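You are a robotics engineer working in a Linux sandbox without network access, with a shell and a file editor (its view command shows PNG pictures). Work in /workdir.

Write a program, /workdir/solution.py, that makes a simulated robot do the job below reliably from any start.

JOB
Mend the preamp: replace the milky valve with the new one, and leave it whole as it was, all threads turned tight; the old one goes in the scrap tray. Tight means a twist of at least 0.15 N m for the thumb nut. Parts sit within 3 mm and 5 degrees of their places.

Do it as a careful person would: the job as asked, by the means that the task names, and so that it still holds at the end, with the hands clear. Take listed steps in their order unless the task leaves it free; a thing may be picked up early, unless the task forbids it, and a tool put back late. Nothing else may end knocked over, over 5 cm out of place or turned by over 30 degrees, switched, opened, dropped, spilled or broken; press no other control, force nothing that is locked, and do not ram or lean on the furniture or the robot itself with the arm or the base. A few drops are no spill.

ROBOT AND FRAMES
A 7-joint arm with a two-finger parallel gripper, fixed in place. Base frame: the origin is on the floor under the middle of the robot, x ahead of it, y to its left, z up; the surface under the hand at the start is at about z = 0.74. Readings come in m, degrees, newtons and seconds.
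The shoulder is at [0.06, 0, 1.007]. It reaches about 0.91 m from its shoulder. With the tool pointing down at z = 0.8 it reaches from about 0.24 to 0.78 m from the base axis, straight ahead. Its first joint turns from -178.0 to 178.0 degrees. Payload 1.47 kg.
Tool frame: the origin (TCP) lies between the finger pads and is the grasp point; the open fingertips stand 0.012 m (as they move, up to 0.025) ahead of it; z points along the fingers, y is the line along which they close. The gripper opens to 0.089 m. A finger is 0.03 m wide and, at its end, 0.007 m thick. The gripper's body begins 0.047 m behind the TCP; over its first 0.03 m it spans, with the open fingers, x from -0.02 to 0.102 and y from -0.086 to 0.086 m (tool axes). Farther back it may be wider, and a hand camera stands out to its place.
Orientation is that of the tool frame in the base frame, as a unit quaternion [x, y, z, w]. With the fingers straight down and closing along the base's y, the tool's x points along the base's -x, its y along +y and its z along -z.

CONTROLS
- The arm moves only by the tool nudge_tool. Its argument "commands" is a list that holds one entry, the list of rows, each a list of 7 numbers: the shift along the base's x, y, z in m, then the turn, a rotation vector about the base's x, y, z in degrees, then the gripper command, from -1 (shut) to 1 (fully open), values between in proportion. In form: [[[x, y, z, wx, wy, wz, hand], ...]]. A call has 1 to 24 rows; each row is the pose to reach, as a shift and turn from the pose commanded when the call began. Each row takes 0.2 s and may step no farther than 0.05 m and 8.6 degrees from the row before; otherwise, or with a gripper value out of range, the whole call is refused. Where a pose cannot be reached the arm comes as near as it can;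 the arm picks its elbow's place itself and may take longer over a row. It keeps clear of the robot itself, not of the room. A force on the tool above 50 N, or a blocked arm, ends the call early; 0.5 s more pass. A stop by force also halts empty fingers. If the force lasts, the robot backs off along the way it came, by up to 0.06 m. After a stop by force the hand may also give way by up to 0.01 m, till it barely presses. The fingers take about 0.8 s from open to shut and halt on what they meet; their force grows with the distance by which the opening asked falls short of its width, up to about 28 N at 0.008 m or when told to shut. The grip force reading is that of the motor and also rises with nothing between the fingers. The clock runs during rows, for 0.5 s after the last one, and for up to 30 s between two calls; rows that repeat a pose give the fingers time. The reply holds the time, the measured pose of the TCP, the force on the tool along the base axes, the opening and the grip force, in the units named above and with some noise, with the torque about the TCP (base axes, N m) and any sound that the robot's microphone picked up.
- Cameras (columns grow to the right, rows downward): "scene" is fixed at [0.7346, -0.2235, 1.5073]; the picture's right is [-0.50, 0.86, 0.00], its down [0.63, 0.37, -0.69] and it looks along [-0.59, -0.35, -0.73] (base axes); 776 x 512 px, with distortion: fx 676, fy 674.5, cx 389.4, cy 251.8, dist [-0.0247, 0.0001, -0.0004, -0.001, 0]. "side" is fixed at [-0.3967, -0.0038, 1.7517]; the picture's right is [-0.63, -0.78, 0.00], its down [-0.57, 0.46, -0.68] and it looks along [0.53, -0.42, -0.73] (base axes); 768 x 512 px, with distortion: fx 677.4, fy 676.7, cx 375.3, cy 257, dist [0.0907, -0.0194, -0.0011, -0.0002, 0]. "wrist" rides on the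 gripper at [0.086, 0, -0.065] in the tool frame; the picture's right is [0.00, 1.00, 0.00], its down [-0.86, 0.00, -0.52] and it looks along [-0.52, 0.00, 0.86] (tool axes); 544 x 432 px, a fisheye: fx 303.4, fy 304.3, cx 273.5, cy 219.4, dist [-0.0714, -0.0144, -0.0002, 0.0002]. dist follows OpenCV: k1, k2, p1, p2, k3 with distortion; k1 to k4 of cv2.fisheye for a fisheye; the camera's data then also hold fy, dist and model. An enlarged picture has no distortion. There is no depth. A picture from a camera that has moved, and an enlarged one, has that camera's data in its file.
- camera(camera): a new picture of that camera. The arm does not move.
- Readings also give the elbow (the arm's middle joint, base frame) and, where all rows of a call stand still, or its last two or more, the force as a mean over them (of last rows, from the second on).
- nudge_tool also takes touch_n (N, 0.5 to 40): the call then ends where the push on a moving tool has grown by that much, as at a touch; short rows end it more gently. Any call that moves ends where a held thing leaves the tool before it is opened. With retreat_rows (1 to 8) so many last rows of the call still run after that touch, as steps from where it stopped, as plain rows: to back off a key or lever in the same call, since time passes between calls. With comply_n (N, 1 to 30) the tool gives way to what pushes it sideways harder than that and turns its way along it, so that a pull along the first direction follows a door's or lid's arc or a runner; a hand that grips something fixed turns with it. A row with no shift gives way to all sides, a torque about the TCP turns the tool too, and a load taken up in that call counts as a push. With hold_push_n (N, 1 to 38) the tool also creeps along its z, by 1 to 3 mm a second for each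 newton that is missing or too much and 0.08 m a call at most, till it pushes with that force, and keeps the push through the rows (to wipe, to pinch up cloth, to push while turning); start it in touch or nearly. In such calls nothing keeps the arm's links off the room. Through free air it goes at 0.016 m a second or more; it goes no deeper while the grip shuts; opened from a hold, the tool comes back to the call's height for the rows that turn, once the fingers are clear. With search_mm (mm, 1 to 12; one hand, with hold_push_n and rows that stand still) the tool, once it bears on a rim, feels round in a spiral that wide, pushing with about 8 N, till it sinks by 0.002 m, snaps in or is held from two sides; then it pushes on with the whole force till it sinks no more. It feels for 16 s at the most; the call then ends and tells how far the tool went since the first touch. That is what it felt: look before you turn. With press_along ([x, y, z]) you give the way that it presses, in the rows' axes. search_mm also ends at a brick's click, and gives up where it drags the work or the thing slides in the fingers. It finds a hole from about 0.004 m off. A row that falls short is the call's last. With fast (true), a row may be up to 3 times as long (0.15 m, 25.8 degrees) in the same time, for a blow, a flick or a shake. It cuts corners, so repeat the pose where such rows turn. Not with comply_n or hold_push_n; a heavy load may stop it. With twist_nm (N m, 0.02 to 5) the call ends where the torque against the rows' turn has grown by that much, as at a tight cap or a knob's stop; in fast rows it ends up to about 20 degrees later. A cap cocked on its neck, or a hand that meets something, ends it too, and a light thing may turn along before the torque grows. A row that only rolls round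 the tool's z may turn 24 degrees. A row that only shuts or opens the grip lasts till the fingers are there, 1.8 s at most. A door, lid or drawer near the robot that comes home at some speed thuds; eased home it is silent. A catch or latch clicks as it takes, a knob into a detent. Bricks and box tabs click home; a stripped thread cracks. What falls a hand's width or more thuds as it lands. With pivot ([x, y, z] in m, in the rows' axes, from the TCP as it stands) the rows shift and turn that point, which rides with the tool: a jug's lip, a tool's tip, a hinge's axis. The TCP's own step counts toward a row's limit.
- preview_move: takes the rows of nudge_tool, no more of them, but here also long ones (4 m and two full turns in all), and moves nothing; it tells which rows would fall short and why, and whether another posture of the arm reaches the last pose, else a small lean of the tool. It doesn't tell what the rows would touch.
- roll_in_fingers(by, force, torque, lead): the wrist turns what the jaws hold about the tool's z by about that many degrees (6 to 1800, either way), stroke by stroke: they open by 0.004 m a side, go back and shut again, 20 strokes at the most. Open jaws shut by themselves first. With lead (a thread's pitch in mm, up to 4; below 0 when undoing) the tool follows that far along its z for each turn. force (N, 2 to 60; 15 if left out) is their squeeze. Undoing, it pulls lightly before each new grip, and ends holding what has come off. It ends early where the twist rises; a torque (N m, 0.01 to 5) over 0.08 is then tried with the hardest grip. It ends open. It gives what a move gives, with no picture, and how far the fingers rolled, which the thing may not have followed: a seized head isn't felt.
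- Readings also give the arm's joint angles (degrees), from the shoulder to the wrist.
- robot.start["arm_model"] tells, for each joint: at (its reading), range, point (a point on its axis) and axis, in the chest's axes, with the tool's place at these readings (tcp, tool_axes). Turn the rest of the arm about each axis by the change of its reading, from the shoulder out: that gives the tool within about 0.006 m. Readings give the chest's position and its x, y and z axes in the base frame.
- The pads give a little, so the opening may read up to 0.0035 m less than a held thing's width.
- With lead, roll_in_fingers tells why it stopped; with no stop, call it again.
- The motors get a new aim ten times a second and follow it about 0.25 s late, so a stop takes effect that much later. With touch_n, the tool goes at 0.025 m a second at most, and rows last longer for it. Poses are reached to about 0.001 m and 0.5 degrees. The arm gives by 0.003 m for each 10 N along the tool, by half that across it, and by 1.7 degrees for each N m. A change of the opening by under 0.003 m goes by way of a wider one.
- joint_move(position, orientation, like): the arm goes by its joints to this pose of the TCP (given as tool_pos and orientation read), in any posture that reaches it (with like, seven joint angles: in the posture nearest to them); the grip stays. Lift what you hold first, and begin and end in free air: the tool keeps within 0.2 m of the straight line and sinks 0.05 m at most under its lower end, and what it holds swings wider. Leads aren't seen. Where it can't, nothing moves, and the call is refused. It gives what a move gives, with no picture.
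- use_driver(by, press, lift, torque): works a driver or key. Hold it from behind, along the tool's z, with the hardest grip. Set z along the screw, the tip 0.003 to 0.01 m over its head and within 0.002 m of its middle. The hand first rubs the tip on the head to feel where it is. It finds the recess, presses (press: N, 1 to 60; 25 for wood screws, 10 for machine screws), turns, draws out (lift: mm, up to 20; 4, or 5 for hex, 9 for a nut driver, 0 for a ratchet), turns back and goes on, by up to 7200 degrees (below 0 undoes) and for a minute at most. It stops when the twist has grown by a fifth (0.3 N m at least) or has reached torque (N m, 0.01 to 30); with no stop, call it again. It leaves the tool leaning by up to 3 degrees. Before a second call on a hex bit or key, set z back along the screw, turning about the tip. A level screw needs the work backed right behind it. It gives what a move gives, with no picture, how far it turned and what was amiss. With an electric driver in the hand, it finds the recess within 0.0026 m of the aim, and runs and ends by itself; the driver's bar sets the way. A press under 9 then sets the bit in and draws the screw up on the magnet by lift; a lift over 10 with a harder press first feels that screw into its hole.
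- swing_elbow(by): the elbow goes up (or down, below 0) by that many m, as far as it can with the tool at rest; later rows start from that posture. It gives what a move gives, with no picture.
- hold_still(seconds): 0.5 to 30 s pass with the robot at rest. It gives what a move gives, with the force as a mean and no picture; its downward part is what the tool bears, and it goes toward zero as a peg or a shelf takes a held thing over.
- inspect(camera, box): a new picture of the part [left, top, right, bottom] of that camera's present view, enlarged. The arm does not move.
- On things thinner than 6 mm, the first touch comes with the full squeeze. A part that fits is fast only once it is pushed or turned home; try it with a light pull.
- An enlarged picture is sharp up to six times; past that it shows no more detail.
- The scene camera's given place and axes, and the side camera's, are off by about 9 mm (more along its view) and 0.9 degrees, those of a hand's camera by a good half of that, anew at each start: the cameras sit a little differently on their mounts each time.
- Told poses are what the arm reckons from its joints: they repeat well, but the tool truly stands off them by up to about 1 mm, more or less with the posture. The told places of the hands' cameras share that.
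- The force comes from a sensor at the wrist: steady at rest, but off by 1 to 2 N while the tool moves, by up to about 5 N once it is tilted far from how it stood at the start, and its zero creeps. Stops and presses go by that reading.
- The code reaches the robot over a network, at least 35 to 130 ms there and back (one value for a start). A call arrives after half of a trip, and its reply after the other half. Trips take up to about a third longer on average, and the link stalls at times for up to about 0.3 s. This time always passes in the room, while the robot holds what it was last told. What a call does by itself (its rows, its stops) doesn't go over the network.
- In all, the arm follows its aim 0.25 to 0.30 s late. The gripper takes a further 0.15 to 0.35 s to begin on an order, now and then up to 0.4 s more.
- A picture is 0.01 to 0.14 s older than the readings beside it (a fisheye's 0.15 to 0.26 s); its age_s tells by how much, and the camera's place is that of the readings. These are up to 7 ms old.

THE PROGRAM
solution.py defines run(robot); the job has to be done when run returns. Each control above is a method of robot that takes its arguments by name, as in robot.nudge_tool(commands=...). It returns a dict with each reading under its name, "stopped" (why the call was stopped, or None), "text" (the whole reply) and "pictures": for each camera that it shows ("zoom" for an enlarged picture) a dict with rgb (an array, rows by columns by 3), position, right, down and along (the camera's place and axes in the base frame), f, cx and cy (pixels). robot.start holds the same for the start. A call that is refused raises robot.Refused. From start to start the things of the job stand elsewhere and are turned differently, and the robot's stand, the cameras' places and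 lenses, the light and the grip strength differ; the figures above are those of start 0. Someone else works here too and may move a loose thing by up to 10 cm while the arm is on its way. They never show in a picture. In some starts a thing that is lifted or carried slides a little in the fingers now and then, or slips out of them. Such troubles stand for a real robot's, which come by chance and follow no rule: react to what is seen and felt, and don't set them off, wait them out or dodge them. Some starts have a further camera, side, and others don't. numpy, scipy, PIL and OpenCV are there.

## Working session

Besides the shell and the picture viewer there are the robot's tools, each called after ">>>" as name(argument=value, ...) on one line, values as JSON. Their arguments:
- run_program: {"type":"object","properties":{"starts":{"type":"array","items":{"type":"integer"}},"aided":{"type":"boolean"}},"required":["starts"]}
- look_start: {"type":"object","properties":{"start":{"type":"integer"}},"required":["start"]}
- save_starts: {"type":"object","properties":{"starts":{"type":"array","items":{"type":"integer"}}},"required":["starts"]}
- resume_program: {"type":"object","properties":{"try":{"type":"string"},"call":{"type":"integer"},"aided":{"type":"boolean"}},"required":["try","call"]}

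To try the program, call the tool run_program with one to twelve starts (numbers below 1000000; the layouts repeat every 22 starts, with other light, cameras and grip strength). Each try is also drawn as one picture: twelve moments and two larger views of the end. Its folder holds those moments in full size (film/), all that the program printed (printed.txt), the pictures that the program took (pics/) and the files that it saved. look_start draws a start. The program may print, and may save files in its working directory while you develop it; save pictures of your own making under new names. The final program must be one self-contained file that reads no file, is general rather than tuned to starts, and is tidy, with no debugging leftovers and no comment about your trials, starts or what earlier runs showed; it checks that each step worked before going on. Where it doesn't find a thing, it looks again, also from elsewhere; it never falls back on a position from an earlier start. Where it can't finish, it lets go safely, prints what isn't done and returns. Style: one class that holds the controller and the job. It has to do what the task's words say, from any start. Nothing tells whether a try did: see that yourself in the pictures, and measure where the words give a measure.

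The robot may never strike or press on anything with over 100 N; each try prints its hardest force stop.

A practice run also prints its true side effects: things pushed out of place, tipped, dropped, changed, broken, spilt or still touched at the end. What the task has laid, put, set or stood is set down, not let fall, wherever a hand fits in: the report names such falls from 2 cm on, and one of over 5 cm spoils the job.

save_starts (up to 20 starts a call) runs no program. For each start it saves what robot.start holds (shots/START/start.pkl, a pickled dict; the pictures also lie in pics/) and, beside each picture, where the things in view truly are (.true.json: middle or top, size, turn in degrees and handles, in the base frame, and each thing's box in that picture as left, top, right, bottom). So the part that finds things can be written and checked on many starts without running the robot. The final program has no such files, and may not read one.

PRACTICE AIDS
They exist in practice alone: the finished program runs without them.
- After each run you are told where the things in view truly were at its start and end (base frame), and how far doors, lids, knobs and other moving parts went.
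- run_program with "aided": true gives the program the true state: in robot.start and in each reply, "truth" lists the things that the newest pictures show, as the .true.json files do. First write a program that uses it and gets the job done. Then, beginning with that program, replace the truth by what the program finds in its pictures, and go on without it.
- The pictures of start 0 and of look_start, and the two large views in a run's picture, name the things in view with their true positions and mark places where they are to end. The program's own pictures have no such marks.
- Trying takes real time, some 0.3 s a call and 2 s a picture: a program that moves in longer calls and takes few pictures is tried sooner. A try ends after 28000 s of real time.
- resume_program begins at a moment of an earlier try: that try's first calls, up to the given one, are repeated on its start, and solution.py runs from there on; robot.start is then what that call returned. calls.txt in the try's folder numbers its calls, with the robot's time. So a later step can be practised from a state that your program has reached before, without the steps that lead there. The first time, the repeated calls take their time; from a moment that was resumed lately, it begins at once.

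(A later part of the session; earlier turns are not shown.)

```bash
cd /workdir; ls; ls w runs; cat w/base.py; cat w/tru.py; cat w/mont.py; cat w/pr.sh
```

```text
pics
runs
shots
solution.py
start0
w
runs:
003_start0
004_start0
005_start0
006_start0
007_start0
008_start0
009_start0
009_start1
009_start10
009_start11
009_start2
009_start3
009_start4
009_start5
009_start6
009_start7
009_start8
009_start9

w:
base.py
m.png
mont.py
pr.sh
scenes0.png
scenes1.png
scenes2.png
scenes3.png
tru.py
import numpy as np, cv2, pickle
from scipy.spatial.transform import Rotation as Rot

def rz(d): return Rot.from_euler('z', d, degrees=True).as_matrix()
def ry(d): return Rot.from_euler('y', d, degrees=True).as_matrix()
def rx(d): return Rot.from_euler('x', d, degrees=True).as_matrix()
DOWN = np.diag([-1., 1., -1.])
def down(yaw, pitch=0): return rz(yaw) @ ry(pitch) @ DOWN
CAM = np.array([0.086, 0, -0.065]); CAMDIR = np.array([-0.5175, 0, 0.8557])
def wrap(a): return (a + 180) % 360 - 180
def grip(w): return float(np.clip(2 * w / 0.089 - 1, -1, 1))
SKIP = ('chest', 'elbow', 'joints allow')
class A:
    def __init__(s, robot, g=1.0):
        s.r = robot; s.last = robot.start if 'tool_pos' in robot.start else robot.hold_still(seconds=0.5); s.g = g; s.n = 0
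        s.take(robot.start); s.sync()
    def sync(s): s.cp, s.cR = s.p, s.R
    def take(s, o, show=''):
        if 'tool_pos' in o: s.last = o
        if 'truth' in o: s.truth = o['truth']
        if show:
            R = s.R; h = np.degrees(np.arctan2(-R[1, 0], -R[0, 0]))
            print(show, f'h={h:.1f} z=({R[0,2]:.3f},{R[1,2]:.3f})', ' | '.join(l for l in o['text'].split('\n') if not l.startswith(SKIP + ('orient',))), '| STOP ' + str(o['stopped']) if o['stopped'] else '')
        return o
    def tr(s, *names):
        s.take(s.r.camera(camera='wrist'))
        for t in s.truth:
            if any(n == t['name'] for n in names): print('    TRUE', t['name'], t.get('centre'), t.get('yaw'), t.get('tilt'), t.get('foot_top_z'))
    @property
    def p(s): return np.array(s.last['tool_pos'])
    @property
    def R(s): return Rot.from_quat(s.last['orientation']).as_matrix()
    def go(s, p=None, R=None, g=None, step=0.045, astep=8.0, hold=0, show='', **kw):
        p = s.cp if p is None else np.array(p, float); R = s.cR if R is None else R
        if g is not None: s.g = g
        while True:
            d = p - s.cp; w = Rot.from_matrix(R @ s.cR.T).as_rotvec(degrees=True)
            n = max(1, int(np.ceil(max(np.linalg.norm(d)/step, np.linalg.norm(w)/astep))))
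            rows = [[*(d*k/n), *(w*k/n), s.g] for k in range(1, n+1)]
            rows += [rows[-1]]*hold
            rows = rows[:24]
            o = s.take(s.r.nudge_tool(commands=[[list(map(float, r)) for r in rows]], **kw), show)
            s.cp = s.cp + rows[-1][:3]; s.cR = Rot.from_rotvec(rows[-1][3:6], degrees=True).as_matrix() @ s.cR
            if o['stopped'] or 'out of reach' in o['text'] or 'hold_push_n' in kw: s.sync(); return o
            if n <= 24: return o
    def up(s, dz, **kw): return s.go(s.cp + [0, 0, dz], **kw)
    def jm(s, p, h, pitch=0, show=''):
        az = np.degrees(np.arctan2(p[1], p[0] - 0.06))
        R = down(h, pitch)
        o = s.take(s.r.joint_move(position=list(map(float, p)), orientation=list(map(float, Rot.from_matrix(R).as_quat())), like=[float(az), 0, 0, 100, 0, 90, float(wrap(180 + az - h))]), show)
        s.cp, s.cR = np.array(p, float), R
    def roll(s, **kw):
        o = s.take(s.r.roll_in_fingers(**kw), 'roll ' + str(kw)); s.sync(); return o
    def snap(s, name, cam='wrist', box=None):
        o = s.r.camera(camera=cam) if box is None else s.r.inspect(camera=cam, box=[int(b) for b in box])
        pic = o['pictures'][cam if box is None else 'zoom']
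        cv2.imwrite(name + '.png', pic['rgb'][:, :, ::-1])
        pickle.dump((pic, {k: v for k, v in o.items() if k != 'pictures'}), open(name + '.pkl', 'wb'))
        return pic
    def zoom(s, name, cam, X, half):
        pic = s.r.camera(camera=cam)['pictures'][cam]
        d = np.array(X) - pic['position']; x, y, z = d @ pic['right'], d @ pic['down'], d @ pic['along']
        k = np.arctan2(np.hypot(x, y), z) / np.hypot(x, y) if cam == 'wrist' else 1 / z
        u, v = pic['cx'] + pic['f'] * x * k, pic['cy'] + pic['f'] * y * k
        return s.snap(name, cam, [max(0, u - half), max(0, v - half), u + half, v + half])
    def spin(s, deg, dz=0, show='', per=23.5, **kw):
        n = int(np.ceil(abs(deg) / per))
        rows = [[0, 0, dz * k / n, 0, 0, deg * k / n, s.g] for k in range(1, n + 1)]
        o = s.take(s.r.nudge_tool(commands=[[list(map(float, r)) for r in rows]], **kw), show)
        s.cp = s.cp + [0, 0, dz]; s.cR = rz(deg) @ s.cR
        if o['stopped'] or 'out of reach' in o['text']: s.sync()
        return o
    @property
    def j7(s): return s.last['joint angles'][6]
    @property
    def h(s): return np.degrees(np.arctan2(-s.cR[1, 0], -s.cR[0, 0]))
    def rows(s, rows, show='', **kw):
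        """rows: list of (dz, deg, g)"""
        rr = [[0, 0, float(z), 0, 0, float(d), float(g)] for z, d, g in rows]
        o = s.take(s.r.nudge_tool(commands=[rr], **kw), show)
        s.cp = s.cp + [0, 0, rows[-1][0]]; s.cR = rz(rows[-1][1]) @ s.cR; s.g = rows[-1][2]
        if o['stopped'] or 'out of reach' in o['text']: s.sync()
        return o

SH = np.array([0.06, 0.0])
def azim(p): return np.degrees(np.arctan2(p[1], p[0] - 0.06))
def polar(a, p, h, pitch=0, g=None, hold=1, show='', z_first=False):
    """travel on an arc with the wrist roll kept inside its range"""
    p = np.array(p, float); p0 = a.cp.copy(); R0 = a.cR
    if g is not None: a.g = g
    f0, f1 = azim(p0), azim(p); r0, r1 = np.linalg.norm(p0[:2] - SH), np.linalg.norm(p[:2] - SH)
    h0 = np.degrees(np.arctan2(R0[1, 1], R0[0, 1])) - 90
    j0, j1 = wrap(180 + f0 - h0), wrap(180 + f1 - h)
    dh = (f1 - f0) - (j1 - j0)
    T0 = Rot.from_matrix(down(h0).T @ R0).as_rotvec(); T1 = Rot.from_matrix(down(h).T @ down(h, pitch)).as_rotvec()
    n = int(np.ceil(max(1, (abs(np.radians(f1 - f0)) * max(r0, r1) + abs(r1 - r0) + abs(p[2] - p0[2])) / 0.045, (abs(dh) + np.degrees(np.linalg.norm(T1 - T0))) / 8.2)))
    poses = []
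    for k in range(1, n + 1):
        t = k / n; f = np.radians(f0 + t * (f1 - f0)); r = r0 + t * (r1 - r0)
        poses.append((np.array([0.06 + r * np.cos(f), r * np.sin(f), p0[2] + t * (p[2] - p0[2])]), down(h0 + t * dh) @ Rot.from_rotvec(T0 + t * (T1 - T0)).as_matrix()))
    poses += [poses[-1]] * hold
    while poses:
        part, poses = poses[:20], poses[20:]
        rows = [[*(q - a.cp), *Rot.from_matrix(R @ a.cR.T).as_rotvec(degrees=True), a.g] for q, R in part]
        o = a.take(a.r.nudge_tool(commands=[[list(map(float, r)) for r in rows]]), show)
        a.cp, a.cR = part[-1]
        if o['stopped'] or 'out of reach' in o['text']:
            print('PROBLEM', o['stopped'], [l for l in o['text'].split('\n') if 'reach' in l]); a.sync(); return o
    return o
def clip(p, lo=0.30, hi=0.56):
    p = np.array(p, float); d = p[:2] - SH; r = np.linalg.norm(d); p[:2] = SH + d / r * np.clip(r, lo, hi); return p
def safe_h(p, h, lim=160):
    j = np.clip(wrap(180 + azim(p) - h), -lim, lim); return 180 + azim(p) - j
def pix(pic, X):
    d = np.array(X) - pic['position']; x, y, z = d @ pic['right'], d @ pic['down'], d @ pic['along']
    t = np.arctan2(np.hypot(x, y), z); k = t * (1 - 0.0714 * t * t - 0.0144 * t ** 4) / np.hypot(x, y)
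    return pic['cx'] + pic['f'] * x * k, pic['cy'] + pic['f'] * y * k
import pickle,json,glob,numpy as np
def things(i):
    th={}
    for k in (i,i%22,i%22+22):
        for f in sorted(glob.glob(f'/workdir/shots/{k}/pics/*.true.json')):
            for t in json.load(open(f))['things']:
                th.setdefault(t['name'],t)
    return th
import sys
from PIL import Image, ImageDraw
def mont(out, files, cols=3, w=None):
    ims=[Image.open(f).convert('RGB') for f in files]
    if w: ims=[i.resize((w,int(i.height*w/i.width)),Image.LANCZOS) for i in ims]
    W=max(i.width for i in ims);H=max(i.height for i in ims)
    m=Image.new('RGB',(W*min(cols,len(ims)),H*((len(ims)+cols-1)//cols)))
    for k,i in enumerate(ims):
        m.paste(i,((k%cols)*W,(k//cols)*H)); ImageDraw.Draw(m).text(((k%cols)*W+3,(k//cols)*H+3),'/'.join(files[k].split('/')[-2:]),fill=(255,255,0))
    m.save(out); print(m.size)
if __name__=='__main__':
    mont(sys.argv[1],sys.argv[4:],int(sys.argv[2]),int(sys.argv[3]) or None)
#!/bin/bash
d=${1:-$(ls -d /workdir/runs/* | tail -1)}
sed -e 's/ | joint angles: \[[^]]*\]//; s/the force on the tool changed by as much as was asked; the commanded pose now lies on the row.s line, as far along as the tool got/TOUCH/g; s/ft_force/F/; s/tool_pos/p/; s/grip_force/gf/' $d/printed.txt | cut -c1-${2:-300}
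tail -1 $d/calls.txt
```

```bash
cd /workdir; cat solution.py | sed -n 1,400p; ls runs/009_start0 runs/009_start0/pics | head -120
```

```text
import numpy as np, cv2, pickle
from scipy.spatial.transform import Rotation as Rot

def rz(d): return Rot.from_euler('z', d, degrees=True).as_matrix()
def ry(d): return Rot.from_euler('y', d, degrees=True).as_matrix()
def rx(d): return Rot.from_euler('x', d, degrees=True).as_matrix()
DOWN = np.diag([-1., 1., -1.])
def down(yaw, pitch=0): return rz(yaw) @ ry(pitch) @ DOWN
CAM = np.array([0.086, 0, -0.065]); CAMDIR = np.array([-0.5175, 0, 0.8557])
def wrap(a): return (a + 180) % 360 - 180
def grip(w): return float(np.clip(2 * w / 0.089 - 1, -1, 1))
SKIP = ('chest', 'elbow', 'joints allow')
class A:
    def __init__(s, robot, g=1.0):
        s.r = robot; s.last = robot.start if 'tool_pos' in robot.start else robot.hold_still(seconds=0.5); s.g = g; s.n = 0
        s.take(robot.start); s.sync()
    def sync(s): s.cp, s.cR = s.p, s.R
    def take(s, o, show=''):
        if 'tool_pos' in o: s.last = o
        if 'truth' in o: s.truth = o['truth']
        if show:
            R = s.R; h = np.degrees(np.arctan2(-R[1, 0], -R[0, 0]))
            print(show, f'h={h:.1f} z=({R[0,2]:.3f},{R[1,2]:.3f})', ' | '.join(l for l in o['text'].split('\n') if not l.startswith(SKIP + ('orient',))), '| STOP ' + str(o['stopped']) if o['stopped'] else '')
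        return o
    def tr(s, *names):
        s.take(s.r.camera(camera='wrist'))
        for t in s.truth:
            if any(n == t['name'] for n in names): print('    TRUE', t['name'], t.get('centre'), t.get('yaw'), t.get('tilt'), t.get('foot_top_z'))
    @property
    def p(s): return np.array(s.last['tool_pos'])
    @property
    def R(s): return Rot.from_quat(s.last['orientation']).as_matrix()
    def go(s, p=None, R=None, g=None, step=0.045, astep=8.0, hold=0, show='', **kw):
        p = s.cp if p is None else np.array(p, float); R = s.cR if R is None else R
        if g is not None: s.g = g
        while True:
            d = p - s.cp; w = Rot.from_matrix(R @ s.cR.T).as_rotvec(degrees=True)
            n = max(1, int(np.ceil(max(np.linalg.norm(d)/step, np.linalg.norm(w)/astep))))
            rows = [[*(d*k/n), *(w*k/n), s.g] for k in range(1, n+1)]
            rows += [rows[-1]]*hold
            rows = rows[:24]
            o = s.take(s.r.nudge_tool(commands=[[list(map(float, r)) for r in rows]], **kw), show)
            s.cp = s.cp + rows[-1][:3]; s.cR = Rot.from_rotvec(rows[-1][3:6], degrees=True).as_matrix() @ s.cR
            if o['stopped'] or 'out of reach' in o['text'] or 'hold_push_n' in kw: s.sync(); return o
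            if n <= 24: return o
    def up(s, dz, **kw): return s.go(s.cp + [0, 0, dz], **kw)
    def jm(s, p, h, pitch=0, show=''):
        az = np.degrees(np.arctan2(p[1], p[0] - 0.06))
        R = down(h, pitch)
        o = s.take(s.r.joint_move(position=list(map(float, p)), orientation=list(map(float, Rot.from_matrix(R).as_quat())), like=[float(az), 0, 0, 100, 0, 90, float(wrap(180 + az - h))]), show)
        s.cp, s.cR = np.array(p, float), R
    def roll(s, **kw):
        o = s.take(s.r.roll_in_fingers(**kw), 'roll ' + str(kw)); s.sync(); return o
    def snap(s, name, cam='wrist', box=None):
        o = s.r.camera(camera=cam) if box is None else s.r.inspect(camera=cam, box=[int(b) for b in box])
        pic = o['pictures'][cam if box is None else 'zoom']
        cv2.imwrite(name + '.png', pic['rgb'][:, :, ::-1])
        pickle.dump((pic, {k: v for k, v in o.items() if k != 'pictures'}), open(name + '.pkl', 'wb'))
        return pic
    def zoom(s, name, cam, X, half):
        pic = s.r.camera(camera=cam)['pictures'][cam]
        d = np.array(X) - pic['position']; x, y, z = d @ pic['right'], d @ pic['down'], d @ pic['along']
        k = np.arctan2(np.hypot(x, y), z) / np.hypot(x, y) if cam == 'wrist' else 1 / z
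        u, v = pic['cx'] + pic['f'] * x * k, pic['cy'] + pic['f'] * y * k
        return s.snap(name, cam, [max(0, u - half), max(0, v - half), u + half, v + half])
    def spin(s, deg, dz=0, show='', per=23.5, **kw):
        n = int(np.ceil(abs(deg) / per))
        rows = [[0, 0, dz * k / n, 0, 0, deg * k / n, s.g] for k in range(1, n + 1)]
        o = s.take(s.r.nudge_tool(commands=[[list(map(float, r)) for r in rows]], **kw), show)
        s.cp = s.cp + [0, 0, dz]; s.cR = rz(deg) @ s.cR
        if o['stopped'] or 'out of reach' in o['text']: s.sync()
        return o
    @property
    def j7(s): return s.last['joint angles'][6]
    @property
    def h(s): return np.degrees(np.arctan2(-s.cR[1, 0], -s.cR[0, 0]))
    def rows(s, rows, show='', **kw):
        """rows: list of (dz, deg, g)"""
        rr = [[0, 0, float(z), 0, 0, float(d), float(g)] for z, d, g in rows]
        o = s.take(s.r.nudge_tool(commands=[rr], **kw), show)
        s.cp = s.cp + [0, 0, rows[-1][0]]; s.cR = rz(rows[-1][1]) @ s.cR; s.g = rows[-1][2]
        if o['stopped'] or 'out of reach' in o['text']: s.sync()
        return o

SH = np.array([0.06, 0.0])
def azim(p): return np.degrees(np.arctan2(p[1], p[0] - 0.06))
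def polar(a, p, h, pitch=0, g=None, hold=1, show='', z_first=False):
    """travel on an arc with the wrist roll kept inside its range"""
    p = np.array(p, float); p0 = a.cp.copy(); R0 = a.cR
    if g is not None: a.g = g
    f0, f1 = azim(p0), azim(p); r0, r1 = np.linalg.norm(p0[:2] - SH), np.linalg.norm(p[:2] - SH)
    h0 = np.degrees(np.arctan2(R0[1, 1], R0[0, 1])) - 90
    j0, j1 = wrap(180 + f0 - h0), wrap(180 + f1 - h)
    dh = (f1 - f0) - (j1 - j0)
    T0 = Rot.from_matrix(down(h0).T @ R0).as_rotvec(); T1 = Rot.from_matrix(down(h).T @ down(h, pitch)).as_rotvec()
    n = int(np.ceil(max(1, (abs(np.radians(f1 - f0)) * max(r0, r1) + abs(r1 - r0) + abs(p[2] - p0[2])) / 0.045, (abs(dh) + np.degrees(np.linalg.norm(T1 - T0))) / 8.2)))
    poses = []
    for k in range(1, n + 1):
        t = k / n; f = np.radians(f0 + t * (f1 - f0)); r = r0 + t * (r1 - r0)
        poses.append((np.array([0.06 + r * np.cos(f), r * np.sin(f), p0[2] + t * (p[2] - p0[2])]), down(h0 + t * dh) @ Rot.from_rotvec(T0 + t * (T1 - T0)).as_matrix()))
    poses += [poses[-1]] * hold
    while poses:
        part, poses = poses[:20], poses[20:]
        rows = [[*(q - a.cp), *Rot.from_matrix(R @ a.cR.T).as_rotvec(degrees=True), a.g] for q, R in part]
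        o = a.take(a.r.nudge_tool(commands=[[list(map(float, r)) for r in rows]]), show)
        a.cp, a.cR = part[-1]
        if o['stopped'] or 'out of reach' in o['text']:
            print('PROBLEM', o['stopped'], [l for l in o['text'].split('\n') if 'reach' in l]); a.sync(); return o
    return o
def clip(p, lo=0.30, hi=0.56):
    p = np.array(p, float); d = p[:2] - SH; r = np.linalg.norm(d); p[:2] = SH + d / r * np.clip(r, lo, hi); return p
def safe_h(p, h, lim=160):
    j = np.clip(wrap(180 + azim(p) - h), -lim, lim); return 180 + azim(p) - j
def pix(pic, X):
    d = np.array(X) - pic['position']; x, y, z = d @ pic['right'], d @ pic['down'], d @ pic['along']
    t = np.arctan2(np.hypot(x, y), z); k = t * (1 - 0.0714 * t * t - 0.0144 * t ** 4) / np.hypot(x, y)
    return pic['cx'] + pic['f'] * x * k, pic['cy'] + pic['f'] * y * k
import time
class B(A):
    seen = None; holding = None
    def take(s, o, show=''):
        A.take(s, o, show)
        if s.seen is None: s.seen = {}
        for t in o.get('truth', []):
            n = t['name']; c = np.array(t.get('centre', t.get('top')))
            if n in ('thumb nut', 'yellow synth plug', 'green synth plug', 'purple synth plug'): continue
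            k = n + ('T' if 'top' in t else '')
            if k in s.seen and n != s.holding and np.linalg.norm(c - s.seen[k][0]) > 0.0025:
                print('MOVED', n, s.seen[k][0], s.seen[k][1].get('yaw'), '->', c, t.get('yaw'), t.get('tilt'), 'clock', s.last['clock'], 'tcp', s.p)
            s.seen[k] = (c, t)
        return o
    def shot(s, name, X=None, half=None, base=None):
        if X is None: o = s.r.camera(camera='wrist'); pic = o['pictures']['wrist']
        else:
            u, v = pix(base, X); u = np.clip(u, half, 544 - half); v = np.clip(v, half, 432 - half)
            o = s.r.inspect(camera='wrist', box=[int(u - half), int(v - half), int(u + half), int(v + half)]); pic = o['pictures']['zoom']
        s.take(o)
        pickle.dump((pic, {k: v for k, v in s.last.items() if k != 'pictures'}, o.get('truth')), open(name + '.pkl', 'wb'))
        return pic

def run(robot):
    a = B(robot); t0 = time.time()
    G, t = a.seen['valve guard']; G = G * [1, 1, 0]; yaw = t['yaw']
    L = lambda x, y, z: G + rz(yaw) @ [x, y, z]
    a.go([*a.cp[:2], 1.16])
    views = [(-0.35, -0.05, 0), (-0.12, -0.02, 0), (0.10, -0.05, 0), (0.05, -0.33, 55), (-0.2, -0.33, 55), (-0.1, 0.05, 270), (0.18, 0.05, 270),
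             (0.42, -0.05, 180), (0.2, -0.02, 180), (-0.02, -0.05, 180), (0.05, -0.33, 125), (0.3, -0.33, 125)]
    for i, (x, y, h) in enumerate(views):
        p = clip(L(x, y, 1.10) + rz(yaw + h) @ [0.086, 0, 0]); h = safe_h(p, yaw + h)
        if i == 0: a.jm([*p[:2], 1.14], h)
        polar(a, p, h); a.shot(f'o{i}')
    print('real', time.time() - t0, a.last['clock'])
    G, t = a.seen['valve guard']; G = G * [1, 1, 0]; yaw = t['yaw']
    for i, (x, z, h) in enumerate([(0, 1.02, 135), (0, 1.0, 180), (0.068, 0.95, 180), (0.068, 0.95, 270), (0.068, 0.95, 0), (0, 1.0, 0), (-0.068, 0.95, 0), (-0.068, 0.95, 50)]):
        p = clip(L(x, 0, z), hi=0.67); polar(a, p, safe_h(p, yaw + h), hold=2); b = a.shot(f'c{i}')
        a.shot(f'c{i}z', L(x, 0, 0.9), 60 if x else 130, b)
    print('real', time.time() - t0, a.last['clock'])
    a.go([*a.cp[:2], 1.0]); p = clip(a.cp, hi=0.56); p[2] = 1.08; a.go(p)
    V, t = a.seen['new valve']; V = V * [1, 1, 0]
    rad = np.linalg.norm(V[:2] - SH)
    for i, j in enumerate([-100, 0, 100]):
        p = clip(V + [0, 0, 1.04], hi=0.63, lo=0.3); polar(a, p, 180 + azim(p) - j, hold=2); b = a.shot(f'v{i}'); a.shot(f'v{i}z', V + [0, 0, 0.78], 45, b)
    V, t = a.seen['new valve']; V = V * [1, 1, 0]
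    loc = rz(-yaw) @ (V - G)
    if t['tilt'] > 20 or rad > 0.69 or loc[1] > 0.05: return
    h = safe_h(V, yaw + 80)
    if loc[0] > 0.2: h = yaw + 15
    elif loc[1] < -0.1: h = safe_h(V, yaw + 45)
    polar(a, clip(V + [0, 0, 1.03], hi=0.66), h, g=grip(0.05))
    a.go(V + [0, 0, 0.88], down(h), hold=2); b = a.shot('w0'); a.shot('w0z', V + [0, 0, 0.78], 70, b)
    for k in range(3):
        V, t = a.seen['new valve']; V = V * [1, 1, 0]
        if t['tilt'] > 5: break
        a.go(V + [0, 0, 0.88]); a.go(V + [0, 0, 0.809], touch_n=5); a.holding = 'new valve'
        a.go(g=-1); b = a.shot(f'h{k}')
        def rel(tag):
            c, t = a.seen['new valve']; print('   ', tag, a.last['clock'], 'in tool', np.round(a.R.T @ (c - a.p), 4), t['yaw'], t['tilt'], 'open', a.last['opening'], a.last['stopped'], a.last.get('heard'))
        rel('grip')
        for q in ([0, 0, 0.83], [0, 0, 0.93], [-0.1, 0, 0.93], [0, 0, 0.93], [0, 0, 0.83]):
            q = np.array(q); q[:2] = -q[0] * (SH - V[:2]) / rad
            a.go(V + q); rel('carry')
            if a.last['opening'] < 0.02: break
        if a.last['opening'] < 0.02:
            a.shot('lost'); print(a.last['text']); robot.hold_still(seconds=2); a.shot('lost2'); rel('lost'); break
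        b = a.shot(f'h{k}b'); a.shot(f'h{k}z', a.p - [0, 0, 0.03], 80, b)
        a.go(V + [0, 0, 0.80], step=0.005, touch_n=2); rel('set'); a.go(g=grip(0.05)); rel('let go'); a.holding = None; a.go(V + [0, 0, 0.88])
    print('real', time.time() - t0, a.last['clock'])
runs/009_start0:
c0.pkl
c0z.pkl
c1.pkl
c1z.pkl
c2.pkl
c2z.pkl
c3.pkl
c3z.pkl
c4.pkl
c4z.pkl
c5.pkl
c5z.pkl
c6.pkl
c6z.pkl
c7.pkl
c7z.pkl
calls.txt
film
film.png
h0.pkl
h0b.pkl
h0z.pkl
h1.pkl
h1b.pkl
h1z.pkl
h2.pkl
h2b.pkl
h2z.pkl
o0.pkl
o1.pkl
o10.pkl
o11.pkl
o2.pkl
o3.pkl
o4.pkl
o5.pkl
o6.pkl
o7.pkl
o8.pkl
o9.pkl
pics
printed.txt
solution.py
v0.pkl
v0z.pkl
v1.pkl
v1z.pkl
v2.pkl
v2z.pkl
w0.pkl
w0z.pkl

runs/009_start0/pics:
000_scene.json
000_scene.png
000_side.json
000_side.png
000_wrist.json
000_wrist.png
005_wrist.json
005_wrist.png
007_wrist.json
007_wrist.png
010_wrist.json
010_wrist.png
012_wrist.json
012_wrist.png
014_wrist.json
014_wrist.png
017_wrist.json
017_wrist.png
019_wrist.json
019_wrist.png
022_wrist.json
022_wrist.png
024_wrist.json
024_wrist.png
026_wrist.json
026_wrist.png
029_wrist.json
029_wrist.png
031_wrist.json
031_wrist.png
034_wrist.json
034_wrist.png
035_zoom.json
035_zoom.png
037_wrist.json
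037_wrist.png
038_zoom.json
038_zoom.png
040_wrist.json
040_wrist.png
041_zoom.json
041_zoom.png
044_wrist.json
044_wrist.png
045_zoom.json
045_zoom.png
047_wrist.json
047_wrist.png
048_zoom.json
048_zoom.png
051_wrist.json
051_wrist.png
052_zoom.json
052_zoom.png
054_wrist.json
054_wrist.png
055_zoom.json
055_zoom.png
057_wrist.json
057_wrist.png
058_zoom.json
058_zoom.png
063_wrist.json
063_wrist.png
064_zoom.json
064_zoom.png
```

```bash
cd /workdir; sed -i "s/^                print('MOVED'.*/                pass/" solution.py; sed -i "s/def rel(tag):/def rel(tag):\n            if tag not in ('grip','lost','let go'): return/" solution.py; grep -n "def rel" -A3 solution.py
cat > w/pm.py <<'E'
import sys,pickle,numpy as np
from PIL import Image, ImageDraw
def mont(out, ims, names, cols=3, w=None):
    ims=[Image.fromarray(i) for i in ims]
    if w: ims=[i.resize((w,int(i.height*w/i.width)),Image.LANCZOS) for i in ims]
    W=max(i.width for i in ims);H=max(i.height for i in ims)
    m=Image.new('RGB',(W*min(cols,len(ims)),H*((len(ims)+cols-1)//cols)))
    for k,i in enumerate(ims):
        m.paste(i,((k%cols)*W,(k//cols)*H)); ImageDraw.Draw(m).text(((k%cols)*W+3,(k//cols)*H+3),names[k],fill=(255,255,0))
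    m.save(out); print(m.size)
if __name__=='__main__':
    fs=sys.argv[4:]
    mont(sys.argv[1],[pickle.load(open(f,'rb'))[0]['rgb'] for f in fs],['/'.join(f.split('/')[-2:]) for f in fs],int(sys.argv[2]),int(sys.argv[3]) or None)
E
python3 w/pm.py w/m.png 4 480 runs/009_start1/o{0..11}.pkl
```

```text
176:        def rel(tag):
177-            if tag not in ('grip','lost','let go'): return
178-            c, t = a.seen['new valve']; print('   ', tag, a.last['clock'], 'in tool', np.round(a.R.T @ (c - a.p), 4), t['yaw'], t['tilt'], 'open', a.last['opening'], a.last['stopped'], a.last.get('heard'))
179-        rel('grip')
(1920, 1143)
```

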